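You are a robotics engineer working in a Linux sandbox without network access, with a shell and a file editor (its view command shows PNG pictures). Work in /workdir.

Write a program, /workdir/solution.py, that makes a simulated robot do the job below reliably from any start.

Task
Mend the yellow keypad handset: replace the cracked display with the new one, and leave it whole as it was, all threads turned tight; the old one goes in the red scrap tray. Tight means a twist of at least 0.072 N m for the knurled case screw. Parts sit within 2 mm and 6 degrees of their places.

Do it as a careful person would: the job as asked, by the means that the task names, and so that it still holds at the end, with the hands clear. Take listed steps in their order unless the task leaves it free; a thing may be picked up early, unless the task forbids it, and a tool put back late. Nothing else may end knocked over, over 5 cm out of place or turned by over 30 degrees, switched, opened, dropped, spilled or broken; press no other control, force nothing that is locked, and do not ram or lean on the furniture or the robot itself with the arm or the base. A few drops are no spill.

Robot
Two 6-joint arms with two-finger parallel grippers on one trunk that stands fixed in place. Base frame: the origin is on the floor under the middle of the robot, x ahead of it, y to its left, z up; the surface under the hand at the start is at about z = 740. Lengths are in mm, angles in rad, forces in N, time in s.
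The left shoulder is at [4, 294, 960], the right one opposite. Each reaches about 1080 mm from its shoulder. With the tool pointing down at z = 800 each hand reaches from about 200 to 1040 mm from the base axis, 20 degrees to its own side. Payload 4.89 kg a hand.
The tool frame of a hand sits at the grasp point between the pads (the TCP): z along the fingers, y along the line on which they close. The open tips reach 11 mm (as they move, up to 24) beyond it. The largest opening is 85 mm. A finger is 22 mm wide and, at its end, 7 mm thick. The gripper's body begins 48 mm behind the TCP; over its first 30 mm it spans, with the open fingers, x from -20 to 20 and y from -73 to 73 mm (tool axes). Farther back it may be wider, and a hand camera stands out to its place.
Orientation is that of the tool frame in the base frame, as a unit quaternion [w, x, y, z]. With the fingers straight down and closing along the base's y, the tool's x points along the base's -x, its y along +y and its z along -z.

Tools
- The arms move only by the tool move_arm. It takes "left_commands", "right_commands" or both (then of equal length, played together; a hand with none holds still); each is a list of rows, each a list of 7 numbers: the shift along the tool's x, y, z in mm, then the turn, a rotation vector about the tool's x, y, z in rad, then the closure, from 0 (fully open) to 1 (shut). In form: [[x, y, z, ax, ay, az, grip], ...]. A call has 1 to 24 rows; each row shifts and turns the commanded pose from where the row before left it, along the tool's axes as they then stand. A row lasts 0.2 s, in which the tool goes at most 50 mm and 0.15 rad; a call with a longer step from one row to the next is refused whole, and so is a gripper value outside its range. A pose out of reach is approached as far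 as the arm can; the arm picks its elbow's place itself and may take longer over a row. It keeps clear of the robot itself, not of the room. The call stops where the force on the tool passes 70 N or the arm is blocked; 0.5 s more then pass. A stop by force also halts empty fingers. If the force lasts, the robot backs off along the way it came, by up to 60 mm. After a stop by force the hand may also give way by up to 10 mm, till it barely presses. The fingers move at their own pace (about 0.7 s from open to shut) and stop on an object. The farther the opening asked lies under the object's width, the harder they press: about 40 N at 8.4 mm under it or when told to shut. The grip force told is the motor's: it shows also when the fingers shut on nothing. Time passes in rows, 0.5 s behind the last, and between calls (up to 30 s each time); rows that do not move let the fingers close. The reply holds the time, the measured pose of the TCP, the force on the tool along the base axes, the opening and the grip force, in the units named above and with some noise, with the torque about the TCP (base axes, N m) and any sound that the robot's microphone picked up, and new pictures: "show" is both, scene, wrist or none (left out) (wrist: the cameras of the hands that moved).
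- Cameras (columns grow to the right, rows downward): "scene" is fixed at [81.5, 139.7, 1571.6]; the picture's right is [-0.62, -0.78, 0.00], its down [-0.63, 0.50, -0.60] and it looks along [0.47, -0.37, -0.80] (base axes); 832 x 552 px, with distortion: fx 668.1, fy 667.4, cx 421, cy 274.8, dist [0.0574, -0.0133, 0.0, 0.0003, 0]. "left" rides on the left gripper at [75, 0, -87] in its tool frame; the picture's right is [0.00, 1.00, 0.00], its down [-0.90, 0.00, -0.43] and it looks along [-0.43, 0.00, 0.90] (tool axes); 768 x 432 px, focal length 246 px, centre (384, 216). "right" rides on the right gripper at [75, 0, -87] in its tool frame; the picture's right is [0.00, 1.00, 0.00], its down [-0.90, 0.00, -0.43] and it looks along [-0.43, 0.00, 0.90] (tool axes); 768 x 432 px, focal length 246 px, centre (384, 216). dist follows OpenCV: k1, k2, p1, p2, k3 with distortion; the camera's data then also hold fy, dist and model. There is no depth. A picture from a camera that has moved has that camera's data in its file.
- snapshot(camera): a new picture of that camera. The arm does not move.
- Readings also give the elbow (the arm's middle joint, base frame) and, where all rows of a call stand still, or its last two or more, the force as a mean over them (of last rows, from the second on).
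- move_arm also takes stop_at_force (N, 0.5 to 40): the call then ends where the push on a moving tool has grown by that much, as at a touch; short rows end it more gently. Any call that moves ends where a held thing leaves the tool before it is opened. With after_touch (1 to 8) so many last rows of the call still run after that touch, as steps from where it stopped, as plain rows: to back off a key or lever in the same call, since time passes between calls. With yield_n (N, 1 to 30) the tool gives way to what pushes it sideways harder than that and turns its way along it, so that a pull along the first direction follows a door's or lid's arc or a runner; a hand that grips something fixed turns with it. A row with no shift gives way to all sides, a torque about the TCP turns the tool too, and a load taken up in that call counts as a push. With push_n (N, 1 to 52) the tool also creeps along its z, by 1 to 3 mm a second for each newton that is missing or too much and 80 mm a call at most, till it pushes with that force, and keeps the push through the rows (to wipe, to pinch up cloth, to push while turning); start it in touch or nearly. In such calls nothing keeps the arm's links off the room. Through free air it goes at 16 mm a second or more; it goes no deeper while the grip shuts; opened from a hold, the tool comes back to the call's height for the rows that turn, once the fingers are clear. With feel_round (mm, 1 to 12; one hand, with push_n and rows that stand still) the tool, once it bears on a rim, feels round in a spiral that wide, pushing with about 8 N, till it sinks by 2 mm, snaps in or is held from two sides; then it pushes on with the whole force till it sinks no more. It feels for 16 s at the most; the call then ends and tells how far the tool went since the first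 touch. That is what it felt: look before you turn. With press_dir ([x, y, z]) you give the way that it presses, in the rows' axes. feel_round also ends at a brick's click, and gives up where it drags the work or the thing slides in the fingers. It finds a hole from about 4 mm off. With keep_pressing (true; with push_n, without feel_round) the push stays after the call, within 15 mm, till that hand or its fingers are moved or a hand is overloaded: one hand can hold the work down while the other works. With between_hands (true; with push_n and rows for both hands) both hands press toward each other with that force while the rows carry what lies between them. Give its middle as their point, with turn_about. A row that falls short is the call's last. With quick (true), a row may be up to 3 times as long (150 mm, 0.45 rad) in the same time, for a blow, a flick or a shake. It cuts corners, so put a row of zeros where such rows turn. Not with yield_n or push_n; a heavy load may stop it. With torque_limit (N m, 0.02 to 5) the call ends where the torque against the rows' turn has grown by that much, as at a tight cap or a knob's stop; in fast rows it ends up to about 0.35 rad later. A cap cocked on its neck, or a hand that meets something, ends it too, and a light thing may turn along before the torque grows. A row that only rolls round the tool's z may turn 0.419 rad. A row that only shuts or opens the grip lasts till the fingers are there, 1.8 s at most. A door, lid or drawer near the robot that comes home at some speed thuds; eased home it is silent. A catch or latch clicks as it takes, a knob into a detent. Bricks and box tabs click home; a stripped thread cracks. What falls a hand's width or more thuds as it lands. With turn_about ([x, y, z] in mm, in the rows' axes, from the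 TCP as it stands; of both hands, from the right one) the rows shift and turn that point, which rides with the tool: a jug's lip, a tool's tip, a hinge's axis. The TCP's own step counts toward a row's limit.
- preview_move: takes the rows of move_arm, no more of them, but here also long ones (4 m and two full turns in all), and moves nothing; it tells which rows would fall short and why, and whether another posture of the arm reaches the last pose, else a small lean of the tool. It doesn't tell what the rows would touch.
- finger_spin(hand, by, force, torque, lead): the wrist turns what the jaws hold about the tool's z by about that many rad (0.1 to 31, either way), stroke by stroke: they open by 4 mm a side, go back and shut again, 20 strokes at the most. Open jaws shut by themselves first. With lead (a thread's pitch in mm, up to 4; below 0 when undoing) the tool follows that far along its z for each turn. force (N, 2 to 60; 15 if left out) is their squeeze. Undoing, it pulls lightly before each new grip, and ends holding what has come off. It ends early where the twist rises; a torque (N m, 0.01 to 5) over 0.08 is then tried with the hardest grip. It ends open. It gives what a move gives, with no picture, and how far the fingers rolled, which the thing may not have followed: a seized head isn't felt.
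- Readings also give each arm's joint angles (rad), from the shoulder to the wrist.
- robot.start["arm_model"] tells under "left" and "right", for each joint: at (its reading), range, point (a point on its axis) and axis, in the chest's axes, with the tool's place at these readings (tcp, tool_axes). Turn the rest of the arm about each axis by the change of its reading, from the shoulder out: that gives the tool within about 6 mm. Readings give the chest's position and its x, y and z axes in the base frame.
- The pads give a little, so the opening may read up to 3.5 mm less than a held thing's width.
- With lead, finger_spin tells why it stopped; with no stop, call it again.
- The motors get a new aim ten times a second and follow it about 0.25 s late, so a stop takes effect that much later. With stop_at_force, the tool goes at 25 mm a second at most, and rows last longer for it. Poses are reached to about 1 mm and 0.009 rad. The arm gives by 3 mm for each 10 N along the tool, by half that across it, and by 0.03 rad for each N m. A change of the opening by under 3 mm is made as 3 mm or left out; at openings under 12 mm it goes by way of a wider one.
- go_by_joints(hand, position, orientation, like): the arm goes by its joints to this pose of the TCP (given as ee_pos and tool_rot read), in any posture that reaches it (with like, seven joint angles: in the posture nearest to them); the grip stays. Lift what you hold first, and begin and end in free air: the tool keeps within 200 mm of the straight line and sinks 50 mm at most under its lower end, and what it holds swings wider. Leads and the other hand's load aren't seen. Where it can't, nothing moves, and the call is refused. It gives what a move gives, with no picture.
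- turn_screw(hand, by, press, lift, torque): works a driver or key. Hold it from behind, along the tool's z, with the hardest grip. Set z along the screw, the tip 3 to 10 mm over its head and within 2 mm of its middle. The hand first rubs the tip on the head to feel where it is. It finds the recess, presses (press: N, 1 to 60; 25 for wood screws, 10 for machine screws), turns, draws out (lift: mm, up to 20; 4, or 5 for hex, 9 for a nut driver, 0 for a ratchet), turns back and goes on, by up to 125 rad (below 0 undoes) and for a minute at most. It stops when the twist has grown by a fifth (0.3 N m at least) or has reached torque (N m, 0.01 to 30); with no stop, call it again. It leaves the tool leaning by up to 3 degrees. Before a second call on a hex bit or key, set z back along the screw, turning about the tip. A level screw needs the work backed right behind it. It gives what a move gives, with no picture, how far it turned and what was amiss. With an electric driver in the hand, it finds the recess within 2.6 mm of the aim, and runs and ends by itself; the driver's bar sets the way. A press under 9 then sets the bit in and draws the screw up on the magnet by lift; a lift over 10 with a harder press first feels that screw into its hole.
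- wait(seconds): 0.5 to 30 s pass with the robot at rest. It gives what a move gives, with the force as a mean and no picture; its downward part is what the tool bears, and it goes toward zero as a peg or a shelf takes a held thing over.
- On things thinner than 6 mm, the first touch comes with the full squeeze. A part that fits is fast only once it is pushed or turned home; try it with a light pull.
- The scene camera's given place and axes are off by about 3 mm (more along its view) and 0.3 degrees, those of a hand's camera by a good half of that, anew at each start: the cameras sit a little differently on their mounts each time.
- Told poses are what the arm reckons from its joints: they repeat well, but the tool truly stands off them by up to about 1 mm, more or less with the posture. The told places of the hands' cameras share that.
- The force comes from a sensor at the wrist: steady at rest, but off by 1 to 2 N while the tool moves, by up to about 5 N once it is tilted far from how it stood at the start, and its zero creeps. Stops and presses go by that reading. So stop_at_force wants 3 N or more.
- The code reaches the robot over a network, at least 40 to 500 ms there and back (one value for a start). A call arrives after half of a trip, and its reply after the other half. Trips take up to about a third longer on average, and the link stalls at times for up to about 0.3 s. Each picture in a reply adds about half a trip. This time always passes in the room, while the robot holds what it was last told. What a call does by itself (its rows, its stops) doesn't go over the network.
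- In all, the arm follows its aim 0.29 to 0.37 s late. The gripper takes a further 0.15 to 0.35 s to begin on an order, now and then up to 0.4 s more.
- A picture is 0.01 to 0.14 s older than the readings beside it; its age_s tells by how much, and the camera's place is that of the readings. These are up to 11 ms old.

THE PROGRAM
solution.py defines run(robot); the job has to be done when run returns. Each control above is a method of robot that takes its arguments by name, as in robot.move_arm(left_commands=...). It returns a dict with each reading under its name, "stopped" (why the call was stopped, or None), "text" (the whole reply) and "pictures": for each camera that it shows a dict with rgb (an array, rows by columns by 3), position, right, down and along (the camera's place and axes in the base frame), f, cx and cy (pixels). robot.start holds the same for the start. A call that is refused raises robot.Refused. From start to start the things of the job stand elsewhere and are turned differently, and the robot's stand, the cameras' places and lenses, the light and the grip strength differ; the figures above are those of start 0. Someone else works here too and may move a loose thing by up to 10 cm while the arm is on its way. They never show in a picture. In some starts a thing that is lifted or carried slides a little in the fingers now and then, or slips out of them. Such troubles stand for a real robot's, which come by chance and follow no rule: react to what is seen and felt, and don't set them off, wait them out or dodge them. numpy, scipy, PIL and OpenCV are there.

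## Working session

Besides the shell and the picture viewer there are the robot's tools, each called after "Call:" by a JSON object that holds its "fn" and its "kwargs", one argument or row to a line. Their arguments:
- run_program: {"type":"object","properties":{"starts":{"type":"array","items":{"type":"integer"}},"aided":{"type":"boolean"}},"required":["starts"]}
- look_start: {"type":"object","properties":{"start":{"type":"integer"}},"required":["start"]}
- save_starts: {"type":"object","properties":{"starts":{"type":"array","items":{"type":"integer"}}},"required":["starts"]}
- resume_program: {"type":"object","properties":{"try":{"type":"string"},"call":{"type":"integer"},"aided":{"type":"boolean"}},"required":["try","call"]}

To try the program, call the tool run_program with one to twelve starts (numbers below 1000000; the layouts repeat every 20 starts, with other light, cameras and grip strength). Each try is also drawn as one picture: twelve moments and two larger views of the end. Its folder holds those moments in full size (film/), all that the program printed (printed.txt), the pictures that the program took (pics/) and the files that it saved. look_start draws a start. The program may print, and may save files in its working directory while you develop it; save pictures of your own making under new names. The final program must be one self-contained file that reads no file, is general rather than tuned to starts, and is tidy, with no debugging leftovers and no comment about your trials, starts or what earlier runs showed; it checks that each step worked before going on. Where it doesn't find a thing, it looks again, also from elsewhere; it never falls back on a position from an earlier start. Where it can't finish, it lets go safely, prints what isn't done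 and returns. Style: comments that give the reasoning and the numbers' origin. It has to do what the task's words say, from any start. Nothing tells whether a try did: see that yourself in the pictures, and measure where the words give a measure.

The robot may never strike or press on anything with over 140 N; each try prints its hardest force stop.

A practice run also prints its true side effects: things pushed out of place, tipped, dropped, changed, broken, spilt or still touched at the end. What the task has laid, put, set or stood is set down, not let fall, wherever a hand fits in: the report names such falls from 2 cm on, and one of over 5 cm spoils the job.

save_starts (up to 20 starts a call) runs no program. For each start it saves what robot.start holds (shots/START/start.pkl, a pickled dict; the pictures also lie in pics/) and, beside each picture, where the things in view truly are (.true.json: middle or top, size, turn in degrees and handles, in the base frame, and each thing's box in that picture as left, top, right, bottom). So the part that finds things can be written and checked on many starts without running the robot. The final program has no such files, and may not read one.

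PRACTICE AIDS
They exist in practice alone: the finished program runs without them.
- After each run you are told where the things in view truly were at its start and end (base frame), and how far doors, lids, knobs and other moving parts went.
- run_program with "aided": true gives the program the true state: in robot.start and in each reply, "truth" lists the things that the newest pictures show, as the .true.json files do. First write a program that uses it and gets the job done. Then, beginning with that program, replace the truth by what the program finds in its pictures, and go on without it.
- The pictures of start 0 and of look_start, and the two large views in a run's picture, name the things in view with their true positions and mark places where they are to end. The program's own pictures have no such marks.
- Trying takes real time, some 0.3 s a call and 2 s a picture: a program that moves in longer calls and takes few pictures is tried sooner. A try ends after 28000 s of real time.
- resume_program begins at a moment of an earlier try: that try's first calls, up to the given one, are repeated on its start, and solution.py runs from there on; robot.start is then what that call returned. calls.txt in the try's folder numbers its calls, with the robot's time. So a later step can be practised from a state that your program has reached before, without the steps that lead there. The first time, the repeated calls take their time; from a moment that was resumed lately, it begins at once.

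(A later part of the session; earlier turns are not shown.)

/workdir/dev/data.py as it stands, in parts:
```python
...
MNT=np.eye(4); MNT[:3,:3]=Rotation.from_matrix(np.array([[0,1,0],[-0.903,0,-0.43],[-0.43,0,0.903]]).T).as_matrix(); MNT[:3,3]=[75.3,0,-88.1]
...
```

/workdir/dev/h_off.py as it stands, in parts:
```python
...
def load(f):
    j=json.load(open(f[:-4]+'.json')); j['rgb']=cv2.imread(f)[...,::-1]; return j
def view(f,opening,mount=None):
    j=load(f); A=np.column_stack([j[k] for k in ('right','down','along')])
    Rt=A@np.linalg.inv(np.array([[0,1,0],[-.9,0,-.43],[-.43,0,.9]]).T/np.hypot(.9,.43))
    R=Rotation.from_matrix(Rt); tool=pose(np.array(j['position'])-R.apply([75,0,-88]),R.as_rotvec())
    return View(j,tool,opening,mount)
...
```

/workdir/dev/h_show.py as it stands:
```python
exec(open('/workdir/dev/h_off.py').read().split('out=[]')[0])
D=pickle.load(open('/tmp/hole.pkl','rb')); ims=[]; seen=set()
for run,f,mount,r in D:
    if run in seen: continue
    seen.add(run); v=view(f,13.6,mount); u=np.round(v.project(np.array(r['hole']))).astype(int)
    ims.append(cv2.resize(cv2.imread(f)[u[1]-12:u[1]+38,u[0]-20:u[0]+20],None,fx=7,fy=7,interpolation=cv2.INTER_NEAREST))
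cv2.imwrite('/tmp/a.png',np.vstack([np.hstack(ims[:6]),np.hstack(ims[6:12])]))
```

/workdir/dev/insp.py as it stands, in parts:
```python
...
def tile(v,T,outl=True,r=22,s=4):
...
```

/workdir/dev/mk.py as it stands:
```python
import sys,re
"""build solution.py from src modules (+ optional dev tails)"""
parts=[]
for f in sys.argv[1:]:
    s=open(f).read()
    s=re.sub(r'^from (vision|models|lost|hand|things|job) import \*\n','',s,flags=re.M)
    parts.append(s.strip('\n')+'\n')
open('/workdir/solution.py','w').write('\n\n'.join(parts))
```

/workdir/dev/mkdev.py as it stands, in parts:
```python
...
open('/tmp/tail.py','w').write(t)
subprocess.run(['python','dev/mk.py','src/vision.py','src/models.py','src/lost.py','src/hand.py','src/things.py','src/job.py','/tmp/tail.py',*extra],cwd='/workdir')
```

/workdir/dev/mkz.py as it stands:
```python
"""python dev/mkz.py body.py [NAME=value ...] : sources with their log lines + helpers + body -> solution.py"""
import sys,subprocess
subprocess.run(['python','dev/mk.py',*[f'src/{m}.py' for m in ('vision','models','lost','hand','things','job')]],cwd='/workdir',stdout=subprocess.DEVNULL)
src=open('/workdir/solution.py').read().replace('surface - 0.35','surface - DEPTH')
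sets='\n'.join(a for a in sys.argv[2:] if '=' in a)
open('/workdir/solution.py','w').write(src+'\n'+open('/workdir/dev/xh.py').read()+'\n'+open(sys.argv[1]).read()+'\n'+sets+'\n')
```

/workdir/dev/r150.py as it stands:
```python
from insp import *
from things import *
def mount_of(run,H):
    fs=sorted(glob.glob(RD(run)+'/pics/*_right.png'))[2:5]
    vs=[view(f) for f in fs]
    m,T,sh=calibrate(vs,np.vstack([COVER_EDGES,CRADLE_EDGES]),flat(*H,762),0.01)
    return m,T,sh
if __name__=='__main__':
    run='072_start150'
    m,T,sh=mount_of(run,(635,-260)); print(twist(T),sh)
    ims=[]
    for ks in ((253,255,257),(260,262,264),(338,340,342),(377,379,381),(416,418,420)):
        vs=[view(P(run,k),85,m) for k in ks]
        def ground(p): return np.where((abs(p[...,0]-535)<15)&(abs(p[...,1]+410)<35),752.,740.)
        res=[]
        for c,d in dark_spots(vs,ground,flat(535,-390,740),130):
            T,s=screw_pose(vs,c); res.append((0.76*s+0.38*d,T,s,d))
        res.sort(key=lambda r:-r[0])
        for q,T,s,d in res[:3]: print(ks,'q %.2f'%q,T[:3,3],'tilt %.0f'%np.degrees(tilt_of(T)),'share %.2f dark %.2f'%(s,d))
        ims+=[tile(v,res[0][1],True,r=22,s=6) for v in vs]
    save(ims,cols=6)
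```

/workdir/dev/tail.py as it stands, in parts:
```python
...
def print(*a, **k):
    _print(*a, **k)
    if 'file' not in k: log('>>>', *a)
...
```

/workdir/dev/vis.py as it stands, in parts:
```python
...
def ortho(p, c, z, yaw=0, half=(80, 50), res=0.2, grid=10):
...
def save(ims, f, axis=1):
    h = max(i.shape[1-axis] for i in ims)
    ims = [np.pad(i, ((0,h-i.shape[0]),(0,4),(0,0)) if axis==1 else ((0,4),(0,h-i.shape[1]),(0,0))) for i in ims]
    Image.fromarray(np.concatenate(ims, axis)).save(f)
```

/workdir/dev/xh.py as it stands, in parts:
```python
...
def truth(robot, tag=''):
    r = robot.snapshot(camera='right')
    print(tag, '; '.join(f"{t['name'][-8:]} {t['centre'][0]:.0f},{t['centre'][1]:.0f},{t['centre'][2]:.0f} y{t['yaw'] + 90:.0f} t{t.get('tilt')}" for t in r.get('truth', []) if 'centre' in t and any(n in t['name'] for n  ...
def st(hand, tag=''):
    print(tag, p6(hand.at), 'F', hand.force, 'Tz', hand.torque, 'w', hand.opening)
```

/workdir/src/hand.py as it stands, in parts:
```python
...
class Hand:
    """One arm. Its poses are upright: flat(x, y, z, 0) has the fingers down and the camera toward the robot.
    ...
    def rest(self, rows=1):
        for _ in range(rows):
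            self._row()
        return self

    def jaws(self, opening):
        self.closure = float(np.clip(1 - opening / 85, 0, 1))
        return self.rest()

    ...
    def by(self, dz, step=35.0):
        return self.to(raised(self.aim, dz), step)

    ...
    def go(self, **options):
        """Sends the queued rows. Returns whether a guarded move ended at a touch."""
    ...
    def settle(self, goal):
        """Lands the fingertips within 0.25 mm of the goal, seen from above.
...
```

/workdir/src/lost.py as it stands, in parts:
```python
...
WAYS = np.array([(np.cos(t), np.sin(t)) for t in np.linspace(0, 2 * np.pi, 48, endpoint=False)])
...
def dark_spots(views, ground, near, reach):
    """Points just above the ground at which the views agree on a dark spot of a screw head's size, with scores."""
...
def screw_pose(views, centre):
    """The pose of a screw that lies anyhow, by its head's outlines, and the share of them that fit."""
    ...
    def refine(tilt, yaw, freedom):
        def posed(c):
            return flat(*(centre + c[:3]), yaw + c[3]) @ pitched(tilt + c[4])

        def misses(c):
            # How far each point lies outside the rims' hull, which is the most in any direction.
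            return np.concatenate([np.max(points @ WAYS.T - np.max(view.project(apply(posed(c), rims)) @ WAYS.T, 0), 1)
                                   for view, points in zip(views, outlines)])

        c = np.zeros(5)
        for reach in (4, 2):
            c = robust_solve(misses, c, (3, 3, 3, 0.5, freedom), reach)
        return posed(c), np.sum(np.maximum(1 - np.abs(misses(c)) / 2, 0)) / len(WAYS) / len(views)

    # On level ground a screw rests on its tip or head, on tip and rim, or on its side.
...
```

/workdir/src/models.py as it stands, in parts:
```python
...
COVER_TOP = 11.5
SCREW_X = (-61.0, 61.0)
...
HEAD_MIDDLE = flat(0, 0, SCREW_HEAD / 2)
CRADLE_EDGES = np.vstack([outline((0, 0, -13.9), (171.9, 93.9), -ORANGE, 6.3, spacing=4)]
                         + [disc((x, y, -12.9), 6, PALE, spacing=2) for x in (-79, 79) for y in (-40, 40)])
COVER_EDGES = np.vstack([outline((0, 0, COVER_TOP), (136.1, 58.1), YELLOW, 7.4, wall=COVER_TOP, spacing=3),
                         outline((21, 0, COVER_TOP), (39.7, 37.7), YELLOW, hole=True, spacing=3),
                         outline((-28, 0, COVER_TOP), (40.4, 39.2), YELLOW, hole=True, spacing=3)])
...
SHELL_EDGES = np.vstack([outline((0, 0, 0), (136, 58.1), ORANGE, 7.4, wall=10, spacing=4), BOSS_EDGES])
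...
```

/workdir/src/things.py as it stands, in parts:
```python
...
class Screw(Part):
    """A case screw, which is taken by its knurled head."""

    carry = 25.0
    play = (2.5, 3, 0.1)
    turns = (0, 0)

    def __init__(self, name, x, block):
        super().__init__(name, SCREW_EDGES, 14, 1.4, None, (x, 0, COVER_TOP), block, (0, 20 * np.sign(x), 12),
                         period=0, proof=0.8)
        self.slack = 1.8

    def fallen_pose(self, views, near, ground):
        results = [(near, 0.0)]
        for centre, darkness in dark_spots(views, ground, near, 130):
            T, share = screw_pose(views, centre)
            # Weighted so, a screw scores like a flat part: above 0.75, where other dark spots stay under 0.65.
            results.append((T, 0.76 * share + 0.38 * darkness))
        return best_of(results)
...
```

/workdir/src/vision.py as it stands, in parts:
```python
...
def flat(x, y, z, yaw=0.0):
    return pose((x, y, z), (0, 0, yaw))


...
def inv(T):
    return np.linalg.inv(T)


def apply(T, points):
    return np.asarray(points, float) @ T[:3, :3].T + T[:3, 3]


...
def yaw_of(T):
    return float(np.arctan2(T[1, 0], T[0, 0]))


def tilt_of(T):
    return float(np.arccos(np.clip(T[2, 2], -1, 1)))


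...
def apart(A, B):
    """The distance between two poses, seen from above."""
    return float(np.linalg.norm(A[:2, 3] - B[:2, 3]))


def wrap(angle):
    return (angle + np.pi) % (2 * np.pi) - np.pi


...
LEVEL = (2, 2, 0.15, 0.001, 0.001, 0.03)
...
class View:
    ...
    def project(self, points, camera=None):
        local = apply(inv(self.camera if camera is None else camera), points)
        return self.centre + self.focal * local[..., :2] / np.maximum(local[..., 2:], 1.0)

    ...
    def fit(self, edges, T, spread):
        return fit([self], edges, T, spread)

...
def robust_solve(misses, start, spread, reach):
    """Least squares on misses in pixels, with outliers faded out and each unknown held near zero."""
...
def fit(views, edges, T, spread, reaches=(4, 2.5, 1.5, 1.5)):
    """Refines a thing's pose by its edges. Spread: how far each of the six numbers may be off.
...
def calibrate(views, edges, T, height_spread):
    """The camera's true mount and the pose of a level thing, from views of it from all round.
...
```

```bash
cd /workdir/dev && cat > ds2.py <<'E'
"""sightings of screws from inspections (three open-jaw views) in the runs whose pictures still exist"""
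from r150 import *
import pickle
from multiprocessing import Pool
LAY={}
def work(d):
    run=d.split('/')[-1]; fs=sorted(glob.glob(d+'/pics/*_right.png'))
    if len(fs)<8: return []
    J=[json.load(open(f.replace('.png','.json'))) for f in fs]
    def tool(p):
        T=np.eye(4); T[:3,:3]=np.column_stack([p[k] for k in ('right','down','along')]); T[:3,3]=p['position']; return T@inv(MNT)@np.diag([-1.,1,-1,1])
    TT=[tool(p) for p in J]
    tri=[i for i in range(len(fs)-2) if all(abs(wrap(yaw_of(TT[i+k])-y))<0.05 for k,y in enumerate((np.pi/2,-np.pi/2,0))) and apart(TT[i],TT[i+2])<4 and abs(TT[i][2,3]-812)<5]
    if len(tri)<2: return []
    H=np.round((TT[tri[0]][:2,3]-(35,-10))/50)*50+(35,-10)
    m,T,sh=calibrate([view(f) for f in fs[tri[0]:tri[0]+3]],np.vstack([COVER_EDGES,CRADLE_EDGES]),flat(*H,762),0.01)
    out=[]
    for i in tri[1:]:
        vs=[view(f,85,m) for f in fs[i:i+3]]
        def ground(p): return np.where((abs(p[...,0]-H[0]+100)<15)&(abs(p[...,1]-H[1]+150)<35),752.,np.where(p[...,1]>H[1]+60,745.,740.))
        for c,dk in dark_spots(vs,ground,flat(*TT[i][:2,3],740),30)[:1]:
            if dk>0.55:
                for v in vs: v.light=None; v.rgb=v.rgb.astype(np.float16); v.free=v.free.astype(np.uint8)
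                out.append((f'{run}:{fs[i].split("/")[-1].split("_")[0]}',vs,c,float(ground(c))))
    return out
if __name__=='__main__':
    ds=[d for d in sorted(glob.glob('/workdir/runs/0[67]*')) if glob.glob(d+'/pics/*_right.png')]
    D=sum(Pool(4).map(work,ds),[]); print(len(ds),len(D)); pickle.dump(D,open('/workdir/dev/screws.pkl','wb'))
E
nproc; time python ds2.py
cat > t_pose3.py <<'E'
from insp import *
import lost,pickle
src=open('/workdir/src/lost.py').read()
new=src.replace("""for view, points in zip(views, outlines)])

        c = np.zeros(5)""","""for view, points in zip(views, outlines)]) - c[5]

        c = np.zeros(6)""").replace("(3, 3, 3, 0.5, freedom)","(3, 3, 3, 0.5, freedom, 0.5)")
G={}; exec(new,G)
D=pickle.load(open('/workdir/dev/screws.pkl','rb')); ims=[]
for tag,vs,c,g in D:
    for v in vs: v.rgb=v.rgb.astype(np.float32); v.free=v.free.astype(np.float32)
    A,a=screw_pose(vs,c); B,b=G['screw_pose'](vs,c); ta,tb=np.degrees(tilt_of(A)),np.degrees(tilt_of(B))
    print('%-18s old %3.0f %.2f h %.1f | new %3.0f %.2f h %.1f %s'%(tag,ta,a,(A@HEAD_MIDDLE)[2,3]-g,tb,b,(B@HEAD_MIDDLE)[2,3]-g,'!!' if abs(ta-tb)>12 else ''))
    if abs(ta-tb)>12: ims+=[tile(v,B,False) for v in vs]
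if ims: save(ims,cols=9)
E
python t_pose3.py
```

```text
2
61 184
061_start125:211   old   0 0.82 h 3.4 | new   0 0.83 h 3.4 
061_start125:269   old   0 0.83 h 3.7 | new   0 0.83 h 3.7 
061_start126:244   old   0 0.89 h 3.5 | new   0 0.90 h 3.5 
066_start104:155   old   0 0.91 h 3.7 | new   0 0.91 h 3.8 
066_start104:227   old 180 0.58 h 4.1 | new 180 0.60 h 4.1 
066_start104:240   old   0 0.89 h 4.1 | new   0 0.89 h 4.1 
066_start104:259   old 180 0.58 h 4.0 | new 180 0.58 h 4.0 
066_start104:284   old 180 0.50 h 4.2 | new  48 0.53 h 4.9 !!
066_start104:297   old   0 0.91 h 4.0 | new   0 0.92 h 4.0 
066_start104:316   old 180 0.57 h 4.2 | new 180 0.57 h 4.2 
066_start104:347   old 180 0.80 h 4.2 | new 180 0.80 h 4.2 
066_start104:366   old  48 0.85 h 7.4 | new  48 0.86 h 7.3 
066_start104:389   old   0 0.92 h 4.0 | new   0 0.93 h 4.0 
066_start104:461   old   0 0.92 h 3.9 | new   0 0.92 h 4.0 
066_start104:481   old 180 0.74 h 3.9 | new 180 0.75 h 4.0 
066_start104:498   old  48 0.84 h 7.1 | new  48 0.86 h 6.9 
066_start104:521   old   0 0.91 h 4.0 | new   0 0.91 h 4.0 
066_start104:553   old   0 0.89 h 4.0 | new   0 0.90 h 4.1 
066_start104:594   old  90 0.80 h 7.1 | new  90 0.81 h 7.0 
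066_start104:611   old  48 0.85 h 7.4 | new  48 0.85 h 7.3 
066_start104:634   old   0 0.91 h 3.9 | new   0 0.91 h 3.9 
066_start110:130   old  90 0.62 h 7.4 | new  90 0.63 h 7.2 
066_start110:148   old  48 0.86 h 7.4 | new  48 0.87 h 7.3 
066_start110:173   old   0 0.92 h 3.9 | new   0 0.92 h 3.9 
066_start110:259   old   0 0.92 h 3.9 | new   0 0.92 h 3.9 
066_start110:308   old 180 0.69 h 3.9 | new 180 0.70 h 4.1 
066_start110:326   old  48 0.85 h 7.5 | new  48 0.85 h 7.5 
066_start110:349   old   0 0.89 h 3.9 | new   0 0.89 h 3.9 
066_start113:046   old   0 0.84 h 9.3 | new   0 0.83 h 9.3 
066_start113:072   old   0 0.89 h 3.8 | new   0 0.90 h 3.8 
066_start113:125   old  90 0.67 h 14.9 | new  90 0.67 h 14.9 
066_start113:197   old   0 0.88 h 3.5 | new   0 0.90 h 3.6 
066_start113:218   old  90 0.74 h 14.9 | new  90 0.75 h 14.8 
066_start113:245   old   0 0.89 h 4.1 | new   0 0.91 h 4.1 
066_start113:308   old  48 0.82 h 7.2 | new  48 0.82 h 7.3 
066_start113:325   old  48 0.81 h 7.3 | new  48 0.82 h 7.3 
066_start113:348   old   0 0.87 h 3.6 | new   0 0.88 h 3.7 
066_start113:380   old  48 0.83 h 7.3 | new  48 0.83 h 7.3 
066_start113:401   old 180 0.72 h 4.0 | new 180 0.75 h 4.1 
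066_start113:419   old 180 0.81 h 3.9 | new 180 0.81 h 3.9 
066_start113:437   old  90 0.82 h 7.0 | new  90 0.82 h 7.0 
066_start113:453   old  48 0.83 h 7.1 | new  48 0.83 h 7.1 
066_start113:476   old   0 0.87 h 4.0 | new   0 0.90 h 4.0 
066_start113:522   old   0 0.87 h 3.9 | new   0 0.90 h 4.0 
066_start113:579   old   0 0.89 h 3.7 | new   0 0.91 h 3.7 
066_start116:176   old  48 0.78 h 6.8 | new  48 0.78 h 6.8 
066_start116:202   old   0 0.90 h 4.0 | new   0 0.90 h 4.0 
066_start116:261   old   0 0.84 h 4.0 | new   0 0.85 h 4.1 
066_start116:319   old   0 0.83 h 3.6 | new   0 0.83 h 3.6 
066_start116:368   old  48 0.76 h 7.1 | new  48 0.76 h 7.1 
066_start116:391   old   0 0.91 h 3.8 | new   0 0.91 h 3.8 
066_start116:430   old  90 0.80 h 7.1 | new  90 0.82 h 7.1 
066_start116:447   old  48 0.81 h 7.1 | new  48 0.81 h 7.1 
066_start116:471   old   0 0.91 h 3.9 | new   0 0.91 h 4.0 
066_start116:517   old   0 0.90 h 3.6 | new   0 0.90 h 3.6 
066_start118:134   old  48 0.78 h 7.5 | new  48 0.78 h 7.5 
066_start118:159   old   0 0.83 h 3.7 | new   0 0.84 h 3.7 
066_start121:108   old  90 0.63 h 2.1 | new  90 0.63 h 2.0 
066_start121:128   old  48 0.82 h 7.4 | new  48 0.83 h 7.4 
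066_start121:153   old   0 0.87 h 3.7 | new   0 0.92 h 3.8 
066_start121:194   old 180 0.74 h -1.1 | new 180 0.74 h -1.0 
066_start121:216   old  90 0.80 h 7.2 | new  90 0.80 h 7.2 
066_start121:234   old  48 0.84 h 7.1 | new  48 0.86 h 7.2 
066_start121:259   old   0 0.85 h 3.9 | new   0 0.88 h 4.0 
066_start121:331   old   0 0.86 h 3.7 | new   0 0.89 h 3.8 
066_start121:379   old   0 0.84 h 4.0 | new   0 0.86 h 4.0 
066_start121:437   old  48 0.83 h 7.2 | new  48 0.83 h 7.2 
066_start121:460   old   0 0.85 h 3.6 | new   0 0.88 h 3.6 
066_start121:532   old   0 0.86 h 3.7 | new   0 0.89 h 3.8 
066_start121:599   old   0 0.87 h 3.7 | new   0 0.90 h 3.7 
066_start122:138   old   0 0.87 h 3.7 | new   0 0.89 h 3.8 
066_start123:138   old  78 0.46 h 13.5 | new  90 0.44 h 9.1 !!
066_start123:166   old   0 0.88 h 3.7 | new   0 0.90 h 3.7 
066_start123:205   old  48 0.57 h 6.9 | new  48 0.59 h 7.1 
066_start123:218   old  90 0.57 h 6.7 | new  90 0.58 h 6.6 
066_start123:225   old   0 0.86 h 3.8 | new   0 0.89 h 3.9 
066_start123:289   old 180 0.83 h 3.7 | new 180 0.83 h 3.7 
066_start123:307   old  90 0.78 h 6.9 | new  90 0.79 h 6.8 
066_start123:324   old  48 0.83 h 6.9 | new  48 0.83 h 6.9 
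066_start123:348   old   0 0.89 h 3.6 | new   0 0.89 h 3.7 
066_start123:377   old  90 0.77 h 1.9 | new  90 0.78 h 1.7 
066_start123:394   old  48 0.84 h 6.8 | new  48 0.84 h 6.8 
066_start123:417   old   0 0.91 h 3.6 | new   0 0.91 h 3.6 
066_start123:464   old   0 0.91 h 4.0 | new   0 0.92 h 4.0 
066_start123:535   old   0 0.90 h 4.1 | new   0 0.92 h 4.1 
066_start123:554   old  90 0.76 h 7.3 | new  90 0.76 h 7.3 
066_start123:572   old  48 0.86 h 6.9 | new  48 0.87 h 7.0 
066_start123:594   old   0 0.91 h 3.6 | new   0 0.91 h 3.6 
066_start125:116   old  48 0.74 h 15.5 | new  48 0.76 h 15.4 
066_start125:167   old   0 0.90 h 3.5 | new   0 0.90 h 3.5 
066_start125:227   old   0 0.88 h 4.0 | new   0 0.90 h 4.0 
066_start127:1009  old  48 0.81 h 7.2 | new  48 0.85 h 7.1 
066_start127:1025  old  48 0.83 h 7.1 | new  48 0.85 h 7.0 
066_start127:1048  old   0 0.88 h 3.5 | new   0 0.91 h 3.4 
066_start127:1083  old  90 0.59 h 7.3 | new  90 0.59 h 7.5 
066_start127:1096  old  90 0.62 h 7.0 | new  90 0.61 h 7.0 
066_start127:1126  old  90 0.77 h 7.1 | new  90 0.79 h 7.0 
066_start127:1142  old  48 0.81 h 7.2 | new  48 0.83 h 7.2 
066_start127:1165  old   0 0.91 h 3.9 | new   0 0.92 h 3.8 
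066_start127:1220  old   0 0.87 h 3.9 | new   0 0.88 h 3.8 
066_start127:1261  old   0 0.90 h 3.6 | new   0 0.91 h 3.5 
066_start127:1307  old  48 0.82 h 7.2 | new  48 0.84 h 7.1 
066_start127:1329  old   0 0.88 h 4.0 | new   0 0.89 h 3.9 
066_start127:138   old  90 0.64 h 2.0 | new  90 0.67 h 2.0 
066_start127:157   old  48 0.82 h 7.1 | new  48 0.84 h 7.1 
066_start127:181   old   0 0.91 h 3.7 | new   0 0.91 h 3.6 
066_start127:203   old  90 0.53 h 7.5 | new  90 0.65 h 7.0 
066_start127:216   old   0 0.87 h 3.6 | new   0 0.89 h 3.6 
066_start127:223   old  90 0.54 h 7.2 | new  90 0.60 h 6.8 
066_start127:268   old  90 0.81 h 7.1 | new  90 0.83 h 7.0 
066_start127:285   old  48 0.84 h 7.4 | new  48 0.85 h 7.4 
066_start127:309   old   0 0.89 h 3.6 | new   0 0.92 h 3.5 
066_start127:346   old  48 0.80 h 6.9 | new  48 0.84 h 6.9 
066_start127:369   old   0 0.90 h 3.5 | new   0 0.92 h 3.5 
066_start127:473   old   0 0.85 h 3.5 | new   0 0.86 h 3.5 
066_start127:530   old   0 0.86 h 3.8 | new   0 0.88 h 3.7 
066_start127:581   old 180 0.73 h 3.7 | new 180 0.77 h 3.7 
066_start127:599   old  90 0.75 h 7.2 | new  90 0.79 h 7.0 
066_start127:615   old  48 0.84 h 7.0 | new  48 0.87 h 6.9 
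066_start127:638   old   0 0.88 h 3.9 | new   0 0.89 h 3.8 
066_start127:686   old  90 0.65 h 7.0 | new  90 0.67 h 6.8 
066_start127:703   old  48 0.84 h 6.9 | new  48 0.88 h 6.8 
066_start127:726   old   0 0.89 h 3.9 | new   0 0.91 h 3.8 
066_start127:789   old   0 0.90 h 3.7 | new   0 0.90 h 3.7 
066_start127:835   old   0 0.90 h 3.9 | new   0 0.90 h 3.9 
066_start127:890   old   0 0.90 h 3.6 | new   0 0.92 h 3.5 
066_start127:926   old  90 0.72 h 7.4 | new  90 0.76 h 6.9 
066_start127:943   old  48 0.83 h 7.2 | new  48 0.86 h 7.2 
066_start127:959   old  48 0.83 h 7.3 | new  48 0.85 h 7.2 
066_start127:975   old  48 0.83 h 7.1 | new  48 0.85 h 7.0 
066_start127:992   old  48 0.84 h 7.0 | new  48 0.87 h 6.9 
066_start52:125    old  90 0.80 h 6.9 | new  90 0.81 h 6.9 
066_start52:143    old  48 0.85 h 7.4 | new  48 0.86 h 7.3 
066_start52:168    old   0 0.91 h 4.1 | new   0 0.92 h 4.1 
066_start52:264    old  48 0.85 h 7.6 | new  48 0.86 h 7.6 
066_start52:288    old   0 0.91 h 3.9 | new   0 0.91 h 3.9 
066_start52:334    old   0 0.86 h 4.0 | new   0 0.86 h 4.0 
066_start52:390    old   0 0.88 h 3.6 | new   0 0.88 h 3.6 
066_start52:478    old   0 0.92 h 4.3 | new   0 0.92 h 4.3 
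066_start52:527    old  90 0.69 h 1.8 | new  90 0.71 h 1.7 
066_start52:545    old  48 0.82 h 7.3 | new  48 0.83 h 7.2 
066_start52:568    old   0 0.91 h 3.8 | new   0 0.91 h 3.8 
066_start52:617    old  48 0.86 h 7.4 | new  48 0.87 h 7.3 
066_start52:639    old   0 0.89 h 4.3 | new   0 0.89 h 4.3 
070_start104:533   old  48 0.83 h 7.4 | new  48 0.85 h 7.3 
070_start104:556   old   0 0.90 h 4.1 | new   0 0.90 h 4.1 
070_start110:270   old   0 0.91 h 3.8 | new   0 0.92 h 3.9 
070_start113:181   old   0 0.87 h 3.9 | new   0 0.91 h 4.0 
070_start113:210   old   0 0.90 h 3.8 | new   0 0.92 h 3.9 
070_start116:232   old   0 0.88 h 3.3 | new   0 0.88 h 3.3 
070_start117:833   old  48 0.81 h 6.7 | new  48 0.81 h 6.7 
070_start117:856   old   0 0.92 h 3.6 | new   0 0.92 h 3.6 
070_start118:173   old   0 0.88 h 4.0 | new   0 0.90 h 4.0 
070_start121:495   old   0 0.87 h 4.1 | new   0 0.90 h 4.1 
070_start122:235   old   0 0.88 h 3.6 | new   0 0.89 h 3.7 
070_start123:357   old   0 0.84 h 3.8 | new   0 0.86 h 3.8 
070_start123:805   old  90 0.58 h 1.9 | new  90 0.60 h 1.8 
070_start123:864   old  48 0.82 h 7.0 | new  48 0.82 h 7.0 
070_start123:885   old   0 0.91 h 3.7 | new   0 0.92 h 3.8 
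070_start125:219   old   0 0.91 h 3.2 | new   0 0.91 h 3.2 
070_start52:127    old  90 0.69 h 7.3 | new  90 0.69 h 7.3 
070_start52:141    old   0 0.90 h 4.1 | new   0 0.91 h 4.0 
070_start52:241    old  48 0.87 h 6.9 | new  48 0.87 h 6.9 
070_start52:261    old  48 0.83 h 7.3 | new  48 0.85 h 7.2 
070_start52:285    old   0 0.90 h 3.9 | new   0 0.91 h 3.9 
071_start132:201   old   0 0.86 h 3.8 | new   0 0.87 h 3.9 
072_start141:260   old   0 0.92 h 3.7 | new   0 0.92 h 3.7 
072_start146:238   old   0 0.88 h 4.1 | new   0 0.90 h 4.1 
072_start146:245   old  90 0.70 h 7.4 | new  90 0.71 h 7.2 
072_start146:262   old  90 0.82 h 6.9 | new  90 0.82 h 6.9 
072_start146:279   old  48 0.82 h 7.3 | new  48 0.84 h 7.3 
072_start146:301   old  90 0.79 h 7.1 | new  90 0.80 h 7.0 
072_start146:318   old  48 0.82 h 7.4 | new  48 0.84 h 7.3 
072_start146:342   old   0 0.89 h 4.1 | new   0 0.92 h 4.1 
072_start150:253   old   0 0.74 h 3.5 | new   0 0.85 h 3.8 
072_start150:260   old  48 0.80 h 4.0 | new   0 0.90 h 3.9 !!
072_start150:277   old   0 0.84 h 9.4 | new   0 0.86 h 9.4 
072_start150:298   old  90 0.70 h 6.8 | new  90 0.70 h 6.9 
072_start150:316   old  48 0.75 h 7.4 | new  48 0.78 h 7.2 
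072_start150:338   old  48 0.79 h 3.8 | new   0 0.85 h 3.8 !!
072_start150:355   old   0 0.86 h 9.4 | new   0 0.87 h 9.5 
072_start150:377   old  48 0.81 h 3.8 | new   0 0.90 h 3.7 !!
072_start150:394   old   0 0.87 h 9.1 | new   0 0.88 h 9.1 
072_start150:416   old  48 0.81 h 3.9 | new   0 0.92 h 3.9 !!
real	0m36.148s
user	0m57.478s
sys	0m10.330s
```

```bash
cd /workdir && cp -r src src_bak_071 && grep -n "^LEVEL\|^UPRIGHT\|^SEATED\|^LOOSE\|^IN_PADS\|^LEANING" src/*.py && python - <<'E'
p='src/lost.py'
s=open(p).read()
old=s[s.index("        def misses(c):\n            # How far each point"):s.index("        return posed(c), np.sum")]
new='''        def misses(c):
            # How far each point lies outside the rims' hull, which is the most in any direction.
            # The last unknown is the part of a pixel by which a soft lens shifts the outline all round.
            return np.concatenate([np.max(points @ WAYS.T - np.max(view.project(apply(posed(c), rims)) @ WAYS.T, 0), 1)
                                   for view, points in zip(views, outlines)]) - c[5]

        c = np.zeros(6)
        for reach in (4, 2):
            c = robust_solve(misses, c, (3, 3, 3, 0.5, freedom, 0.5), reach)
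'''
open(p,'w').write(s.replace(old,new))
p='src/things.py'
s=open(p).read()
s=s.replace("""    play = (2.5, 3, 0.1)
    turns = (0, 0)
""","""    turns = (0, 0)
""")
s=s.replace("""        self.slack = 1.8

""","""        self.slack = 1.8

    def is_stored(self):
        \"\"\"Judged by the head's middle, which is seen more surely than the tilt; leaning, it lies 3.5 mm higher.\"\"\"
        off = inv(self.store.at @ self.stand @ HEAD_MIDDLE) @ self.at @ HEAD_MIDDLE
        return np.abs(off[:2, 3]).max() < 2.5 and off[2, 3] < 2 and off[2, 2] > 0

""")
open(p,'w').write(s)
E
diff -r src_bak_071 src -x __pycache__; sed -n 1,12p src/models.py; sed -n 18,36p src/models.py; cat dev/xh.py | head -50; sed -n 178,200p runs/072_start146/calls.txt | tr '\n' ';'
```

```text
src/vision.py:144:LEVEL = (2, 2, 0.15, 0.001, 0.001, 0.03)
src/vision.py:145:SEATED = (1, 1, 1, 0.015, 0.015, 0.015)
src/vision.py:146:LOOSE = (3, 3, 6, 0.08, 0.08, 0.05)
src/vision.py:147:LEANING = (5, 5, 8, 0.2, 0.2, 0.1)
src/vision.py:148:IN_PADS = (2, 0.7, 0.8, 0.004, 0.02, 0.008)
src/vision.py:149:UPRIGHT = (2, 1, 0.01, 0.001, 0.001, 0.001)
diff -r -x __pycache__ src_bak_071/lost.py src/lost.py
73a74
>             # The last unknown is the part of a pixel by which a soft lens shifts the outline all round.
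75c76
<                                    for view, points in zip(views, outlines)])
---
>                                    for view, points in zip(views, outlines)]) - c[5]
77c78
<         c = np.zeros(5)
---
>         c = np.zeros(6)
79c80
<             c = robust_solve(misses, c, (3, 3, 3, 0.5, freedom), reach)
---
>             c = robust_solve(misses, c, (3, 3, 3, 0.5, freedom, 0.5), reach)
diff -r -x __pycache__ src_bak_071/things.py src/things.py
78d77
<     play = (2.5, 3, 0.1)
84a84,88
> 
>     def is_stored(self):
>         """Judged by the head's middle, which is seen more surely than the tilt; leaning, it lies 3.5 mm higher."""
>         off = inv(self.store.at @ self.stand @ HEAD_MIDDLE) @ self.at @ HEAD_MIDDLE
>         return np.abs(off[:2, 3]).max() < 2.5 and off[2, 3] < 2 and off[2, 2] > 0
from vision import *

# --------------------------------------------------------------------------- the things of the job
# Sizes are in mm, measured in close-up pictures. A part's frame has its origin in the middle of its
# underside, and x runs from the keypad's end of the handset to the earpiece's end. The handset's own
# frame lies in the top face of its black body, where display, retainer and cover all rest.

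BENCH = 740.0                 # from the robot's description; a touch on the handset refines it
BODY_TOP = 22.0               # above the bench
COVER_TOP = 11.5
SCREW_X = (-61.0, 61.0)
SCREW_HEAD = 7.1              # height of the knurled head; a screw's origin lies under it

CRADLE_EDGES = np.vstack([outline((0, 0, -13.9), (171.9, 93.9), -ORANGE, 6.3, spacing=4)]
                         + [disc((x, y, -12.9), 6, PALE, spacing=2) for x in (-79, 79) for y in (-40, 40)])
COVER_EDGES = np.vstack([outline((0, 0, COVER_TOP), (136.1, 58.1), YELLOW, 7.4, wall=COVER_TOP, spacing=3),
                         outline((21, 0, COVER_TOP), (39.7, 37.7), YELLOW, hole=True, spacing=3),
                         outline((-28, 0, COVER_TOP), (40.4, 39.2), YELLOW, hole=True, spacing=3)])
BOSS_EDGES = np.vstack([disc((x, 0, 10), size, colour, hole=hole, spacing=1.2) for x in SCREW_X
                        for size, colour, hole in ((10.2, YELLOW, False), (3.9, LIGHT, True))])
SHELL_EDGES = np.vstack([outline((0, 0, 0), (136, 58.1), ORANGE, 7.4, wall=10, spacing=4), BOSS_EDGES])
BODY_EDGES = np.vstack([SHELL_EDGES, outline((0, 0, 0.2), (102, 46.1), GREEN, 2, spacing=3)])
RETAINER_EDGES = np.vstack([outline((0, 0, 5.2), (106.5, 50.2), ANY, 2, spacing=3),
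                            outline((21, 0, 5.2), (39.8, 37.7), ANY, hole=True, spacing=3)])
KEYPAD_EDGES = np.vstack([outline((x, y, 7.2), (6.2, 10.9), LIGHT, spacing=4)
                          for x in (-16, -8, 0, 8) for y in (-13, 0, 13)]
                         + [outline((16, y, 7.2), (6.2, 10.9), colour, spacing=2)
                            for y, colour in ((-13, RED), (13, GREEN))])
EARPIECE_EDGES = np.vstack([outline((0, 0, 4), (8.6, 22.1), RED, 1, wall=4, spacing=1.5),
                            outline((0, 0, 4), (3, 15.2), RED, hole=True, spacing=1.5)])
TAB_EDGES = outline((-21.6, 0, 4), (2.7, 18.1), ORANGE, spacing=0.8)
np.set_printoptions(suppress=True, precision=2, linewidth=220)
def p6(T):
    t = twist(T); return '[%.2f %.2f %.2f | %.0f %.0f %.0f]' % (*t[:3], *(t[3:] * 1000))
def truth(robot, tag=''):
    r = robot.snapshot(camera='right')
    print(tag, '; '.join(f"{t['name'][-8:]} {t['centre'][0]:.0f},{t['centre'][1]:.0f},{t['centre'][2]:.0f} y{t['yaw'] + 90:.0f} t{t.get('tilt')}" for t in r.get('truth', []) if 'centre' in t and any(n in t['name'] for n in ('new display', 'retainer', 'cover', 'case screw', 'handset'))))
def st(hand, tag=''):
    print(tag, p6(hand.at), 'F', hand.force, 'Tz', hand.torque, 'w', hand.opening)
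178 415.0 s move_arm;179 419.7 s move_arm;180 420.0 s snapshot;181 421.7 s move_arm;182 423.2 s move_arm;183 423.5 s snapshot;184 426.0 s move_arm;185 426.3 s snapshot;186 428.1 s move_arm;187 432.5 s move_arm;188 432.9 s snapshot;189 436.0 s move_arm;190 436.3 s snapshot;191 438.6 s move_arm;192 438.9 s snapshot;193 445.5 s move_arm;194 445.8 s snapshot;195 448.9 s move_arm;196 449.4 s snapshot;197 451.7 s move_arm;198 452.1 s snapshot;199 459.6 s move_arm;200 460.0 s snapshot;
```

```bash
cd /workdir && cat > dev/y_146.py <<'E'
MODE = 'same'
DX = DY = DZ = 0
def run(robot):
    hand = Hand(robot, 'right'); hand.closure = 1.0
    st(hand, 'start'); truth(robot, 'before')
    if DX or DY or DZ:
        hand.settle(flat(DX, DY, DZ) @ hand.at); st(hand, 'moved')
    if MODE == 'split':
        hand.jaws(12.4).rest().go(); st(hand, 'eased'); truth(robot, 'eased')
        hand.jaws(22).rest().go(); st(hand, 'open'); truth(robot, 'open')
    else:
        hand.jaws(12.4).rest().jaws(hand.opening + 11)
    hand.by(8, 15).jaws(22).rest().go(); truth(robot, 'after')
E
python dev/mkz.py dev/y_146.py
```

```text
(no output)
```

Call:
{"fn": "resume_program", "kwargs": {
  "try": "072_start146",
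  "call": 183,
  "aided": true
}}

```text
start 146: the program ran to its end; ended at 427 s after 3 calls; force stops 0; side effects: none; picture: runs/073_start146/film.png
truly, at the start (base frame, mm): new display middle [491.0, -154.0, 754.0], turned -95.0 degrees; display retainer middle [635.0, -310.0, 765.0], turned -90.0 degrees; keypad middle [607.0, -310.0, 771.0], turned -90.0 degrees; yellow front cover middle [635.0, -310.0, 768.0], turned -90.0 degrees; knurled case screw middle [574.0, -310.0, 774.0], turned -90.0 degrees; knurled case screw middle [696.0, -310.0, 774.0], turned -90.0 degrees; cracked display middle [655.0, -310.0, 764.0], turned -90.0 degrees; red scrap tray top [675.0, -490.0, 744.0], turned -90.0 degrees; module bracket middle [690.0, 59.0, 754.0], turned -90.0 degrees; zoom camera middle [570.0, 59.0, 754.0], turned -90.0 degrees; lens ring middle [625.0, 111.0, 754.0], turned -90.0 degrees; wide camera middle [570.0, 111.0, 754.0], turned -90.0 degrees; camera bezel middle [690.0, 137.0, 754.0], turned -90.0 degrees; spares board middle [596.0, -102.0, 749.0], turned -95.0 degrees; processor shield middle [515.0, 59.0, 754.0], turned -90.0 degrees; module parts board middle [610.0, 137.0, 748.0], turned -90.0 degrees
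truly, at the end (base frame, mm): new display middle [654.0, -310.0, 764.0], turned -90.0 degrees; display retainer middle [635.0, -310.0, 765.0], turned -89.0 degrees; keypad middle [607.0, -310.0, 771.0], turned -89.0 degrees; earpiece capsule middle [682.0, -310.0, 769.0], turned -89.0 degrees; yellow front cover middle [634.0, -310.0, 768.0], turned -90.0 degrees; knurled case screw middle [574.0, -289.0, 780.0], turned 105.0 degrees; knurled case screw middle [535.0, -441.0, 753.0], turned -26.0 degrees; cracked display middle [675.0, -490.0, 746.0], turned -91.0 degrees; red scrap tray top [675.0, -490.0, 744.0], turned -90.0 degrees; handset body middle [635.0, -310.0, 762.0], turned -90.0 degrees; screw block middle [535.0, -460.0, 746.0], turned -90.0 degrees; red scrap tray middle [675.0, -490.0, 751.0], turned -90.0 degrees; spares board middle [596.0, -102.0, 749.0], turned -95.0 degrees; repair leaflet middle [865.0, -270.0, 873.0], turned -91.0 degrees; speaker module middle [515.0, 215.0, 755.0], turned -90.0 degrees; radio shield middle [570.0, 215.0, 754.0], turned -90.0 degrees
start [573.10 -311.70 807.60 | 2 -0 -1571] F [-0.3 -0.5  0. ] Tz 0.0 w 13.6
before  display 655,-310,764 y0 t0; retainer 635,-311,765 y0 t0; nt cover 635,-311,768 y0 t0; se screw 573,-312,782 y-26 t0; se screw 535,-441,753 y64 t0; set body 635,-310,762 y0 t0
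after  display 654,-310,764 y0 t0; retainer 635,-310,765 y1 t0; nt cover 634,-310,768 y0 t0; se screw 574,-287,780 y195 t90; se screw 535,-441,753 y64 t0; set body 635,-310,762 y0 t0
```

```bash
cd /workdir/dev && cat > an_cover.py <<'E'
from r150 import *
from multiprocessing import Pool
FL=np.diag([-1.,1,-1,1])
def tool(f):
    p=json.load(open(f.replace('.png','.json'))); T=np.eye(4); T[:3,:3]=np.column_stack([p[k] for k in ('right','down','along')]); T[:3,3]=p['position']; return T@inv(MNT)@FL
def work(d):
    fs=sorted(glob.glob(d+'/pics/*_right.png'),key=lambda f:int(f.split('/')[-1].split('_')[0])); TT=[tool(f) for f in fs]
    i0=next(i for i in range(len(fs)-2) if abs(wrap(yaw_of(TT[i])-np.pi/2))<0.05 and abs(TT[i][2,3]-812)<5)
    H=np.round((TT[i0][:2,3]-(35,-10))/50)*50+(35,-10)
    m,T0,sh=calibrate([view(f) for f in fs[i0:i0+3]],np.vstack([COVER_EDGES,CRADLE_EDGES]),flat(*H,762),0.01)
    rows=[]
    for i in range(i0+2,len(fs)):
        if apart(TT[i],T0)>3 or abs(yaw_of(TT[i]))>0.05 or abs(TT[i][2,3]-812)>3: continue
        v=view(fs[i],70,m); C,c=v.fit(CRADLE_EDGES,T0,LEVEL); A,a=v.fit(COVER_EDGES,T0,LEVEL); B,b=v.fit(SHELL_EDGES,T0,LEVEL)
        kind,X=('cover',A) if a>0.7 else ('body',B) if b>0.6 else (None,None)
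        if kind: rows.append((kind,fs[i].split('/')[-1][:3],np.array([(inv(C)@X@flat(x,0,0))[:2,3]-(x,0) for x in SCREW_X]).ravel()))
    k=next(j for j in range(2,len(rows)) if rows[j][0]=='cover' and rows[j-1][0]=='body')
    c0,b0,b1,c1=rows[0][2],rows[1][2],rows[k-1][2],rows[k][2]
    return '%s first b-c %s | body moved %s | cover-body %s'%(d[-3:],b0-c0,b1-b0,(c1-c0)-(b1-b0))
for r in Pool(2).map(work,sorted(glob.glob('/workdir/runs/07[12]_*'))+['/workdir/runs/061_start125']): print(r)
E
python an_cover.py
```

```text
129 first b-c [-0.02 -0.4  -0.02  0.36] | body moved [-0.    0.08 -0.   -0.06] | cover-body [0.24 0.03 0.24 0.48]
130 first b-c [ 0.39 -0.38  0.39 -0.1 ] | body moved [ 0.06  0.03  0.06 -0.25] | cover-body [ 0.74 -0.61  0.74 -0.07]
131 first b-c [ 0.31 -0.15  0.31 -0.16] | body moved [-0.02 -0.11 -0.02  0.06] | cover-body [ 0.09  0.05  0.09 -0.41]
132 first b-c [ 0.4  -0.14  0.4   0.07] | body moved [ 0.03 -0.01  0.03 -0.02] | cover-body [ 0.75 -0.22  0.75  0.19]
133 first b-c [0.46 0.   0.46 0.13] | body moved [-0.07 -0.05 -0.07 -0.01] | cover-body [0.25 0.01 0.25 0.56]
134 first b-c [ 0.2  -0.39  0.2   0.38] | body moved [ 0.1   0.04  0.1  -0.04] | cover-body [ 0.23 -0.54  0.23  0.34]
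135 first b-c [ 0.38 -0.23  0.38 -0.1 ] | body moved [ 0.07 -0.11  0.07 -0.24] | cover-body [-0.13 -0.17 -0.13  0.22]
136 first b-c [ 0.15 -0.31  0.15 -0.15] | body moved [-0.02  0.62 -0.02  0.53] | cover-body [-0.53 -0.02 -0.53  0.09]
137 first b-c [-0.05 -0.35 -0.05 -0.61] | body moved [-0.02 -0.27 -0.02 -0.09] | cover-body [-0.04 -0.55 -0.04 -0.52]
138 first b-c [ 0.11 -0.09  0.11  0.05] | body moved [-0.13  0.06 -0.13  0.24] | cover-body [ 0.62 -0.48  0.62 -0.21]
139 first b-c [0.29 0.2  0.29 0.31] | body moved [-0.05 -0.26 -0.05 -0.12] | cover-body [ 0.21 -0.06  0.21 -0.31]
140 first b-c [ 0.36 -0.32  0.36 -0.11] | body moved [-0.03  0.02 -0.03 -0.17] | cover-body [ 0.47 -0.63  0.47 -0.36]
141 first b-c [0.24 0.22 0.24 0.29] | body moved [ 0.12 -0.17  0.12 -0.  ] | cover-body [0.03 0.22 0.03 0.65]
142 first b-c [ 0.37 -0.44  0.37 -0.04] | body moved [-0.07  0.58 -0.07  0.22] | cover-body [0.07 0.03 0.07 0.01]
143 first b-c [ 0.31 -0.39  0.31  0.3 ] | body moved [-0.04  0.05 -0.04 -0.06] | cover-body [0.44 0.07 0.44 0.56]
144 first b-c [ 0.41 -0.36  0.41 -0.21] | body moved [-0.09 -0.01 -0.09 -0.2 ] | cover-body [ 0.12 -0.41  0.12 -0.14]
145 first b-c [ 0.05 -0.    0.05 -0.07] | body moved [ 0.01 -0.1   0.01 -0.33] | cover-body [ 0.57 -0.    0.57 -0.19]
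146 first b-c [ 0.09 -0.32  0.09 -0.12] | body moved [ 0.18 -0.03  0.18  0.02] | cover-body [-0.2  -0.47 -0.2  -0.4 ]
147 first b-c [ 0.24 -0.23  0.24 -0.27] | body moved [-0.17  0.29 -0.17  0.59] | cover-body [ 0.42 -0.23  0.42 -0.34]
148 first b-c [-0.1  -0.35 -0.1   0.33] | body moved [ 0.18 -0.03  0.18 -0.14] | cover-body [-0.23 -0.36 -0.23  0.64]
149 first b-c [ 0.49 -0.09  0.49 -0.17] | body moved [-0.03 -0.07 -0.03  0.06] | cover-body [ 0.53 -0.4   0.53 -0.2 ]
150 first b-c [ 0.22 -0.36  0.22  0.31] | body moved [ 0.13  0.06  0.13 -0.19] | cover-body [-0.13 -0.43 -0.14  0.35]
151 first b-c [ 0.3  -0.01  0.29  0.27] | body moved [-0.03 -0.39 -0.03 -0.63] | cover-body [0.06 0.31 0.06 0.42]
152 first b-c [0.3  0.17 0.3  0.23] | body moved [ 0.12 -0.03  0.12 -0.05] | cover-body [0.15 0.37 0.15 0.31]
125 first b-c [ 0.34 -0.33  0.34 -0.02] | body moved [-0.01  0.05 -0.01 -0.01] | cover-body [-0.04 -0.12 -0.04  0.36]
```

```bash
cd /workdir/dev && grep -n "disc(" h_fit.py h_off.py h_show.py y_*.py x_*.py | cut -c1-200 | head; cat > h2.py <<'E'
from r150 import *
run='072_start146'; m,T,sh=mount_of(run,(635,-310)); ims=[]
for k,w in ((207,70),(222,22),(227,85),(225,85),(229,85),(397,0)):
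    v=view(P(run,k),w,m); A,a=v.fit(COVER_EDGES,T,LEVEL)
    ims.append(ortho(v,A@flat(61 if k==397 else -61,0,0),COVER_TOP,half=(6,6),res=0.04,grid=2))
save(ims,cols=6)
E
python h2.py
```

```text
h_fit.py:4:TOP=disc((0,0,SCREW_HEAD),13.5,ANY,spacing=0.7)
h_fit.py:15:        E=disc((0,0,0),dia,YELLOW,hole=True,spacing=0.4); E=E[E[:,1]>-0.3]
y_sym.py:5:HOLE_EDGES = disc((0, 0, 0), 3.6, YELLOW, hole=True, spacing=0.4)
y_sym.py:6:FACE_EDGES = disc((0, 0, SCREW_HEAD), 13.5, ANY, spacing=0.7)
```

View /tmp/m.png

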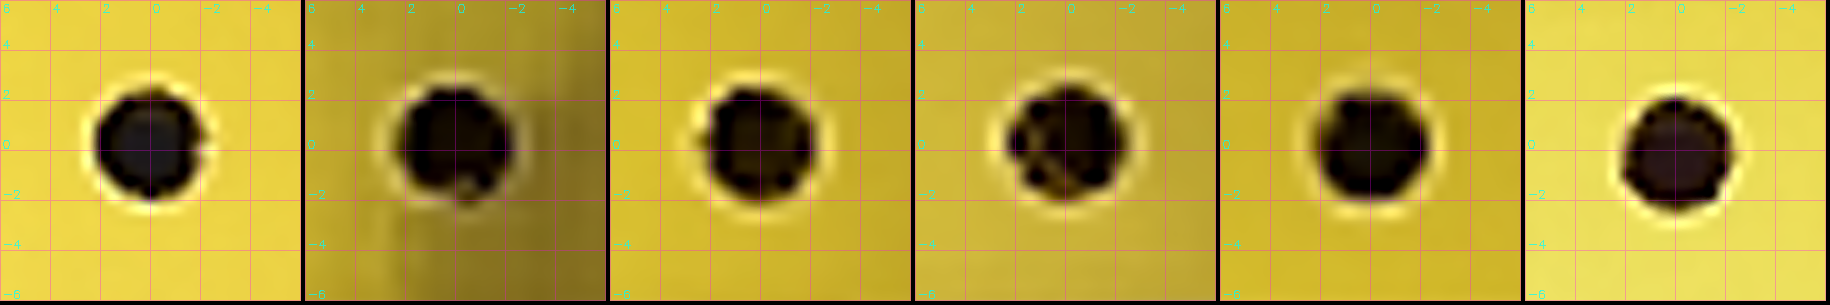

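```bash
cd /workdir && ls && python dev/mkfinal.py && wc solution.py && diff <(cat cand_071.py) solution.py
```

```text
cand_071.py
debug.txt
dev
final_060.py
pics
runs
shots
solution.py
src
src_bak_019
src_bak_025
src_bak_034
src_bak_047
src_bak_052
src_bak_053
src_bak_055
src_bak_060
src_bak_071
src_feel
start0
unused def run
unused in fallen_pose {'ground'}
unused in grips {'usual'}
1562 lines
 1561 10253 79989 solution.py
499a500
>             # The last unknown is the part of a pixel by which a soft lens shifts the outline all round.
501c502
<                                    for view, points in zip(views, outlines)])
---
>                                    for view, points in zip(views, outlines)]) - c[5]
503c504
<         c = np.zeros(5)
---
>         c = np.zeros(6)
505c506
<             c = robust_solve(misses, c, (3, 3, 3, 0.5, freedom), reach)
---
>             c = robust_solve(misses, c, (3, 3, 3, 0.5, freedom, 0.5), reach)
792d792
<     play = (2.5, 3, 0.1)
798a799,803
> 
>     def is_stored(self):
>         """Judged by the head's middle, which is seen more surely than the tilt; leaning, it lies 3.5 mm higher."""
>         off = inv(self.store.at @ self.stand @ HEAD_MIDDLE) @ self.at @ HEAD_MIDDLE
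>         return np.abs(off[:2, 3]).max() < 2.5 and off[2, 3] < 2 and off[2, 2] > 0
```

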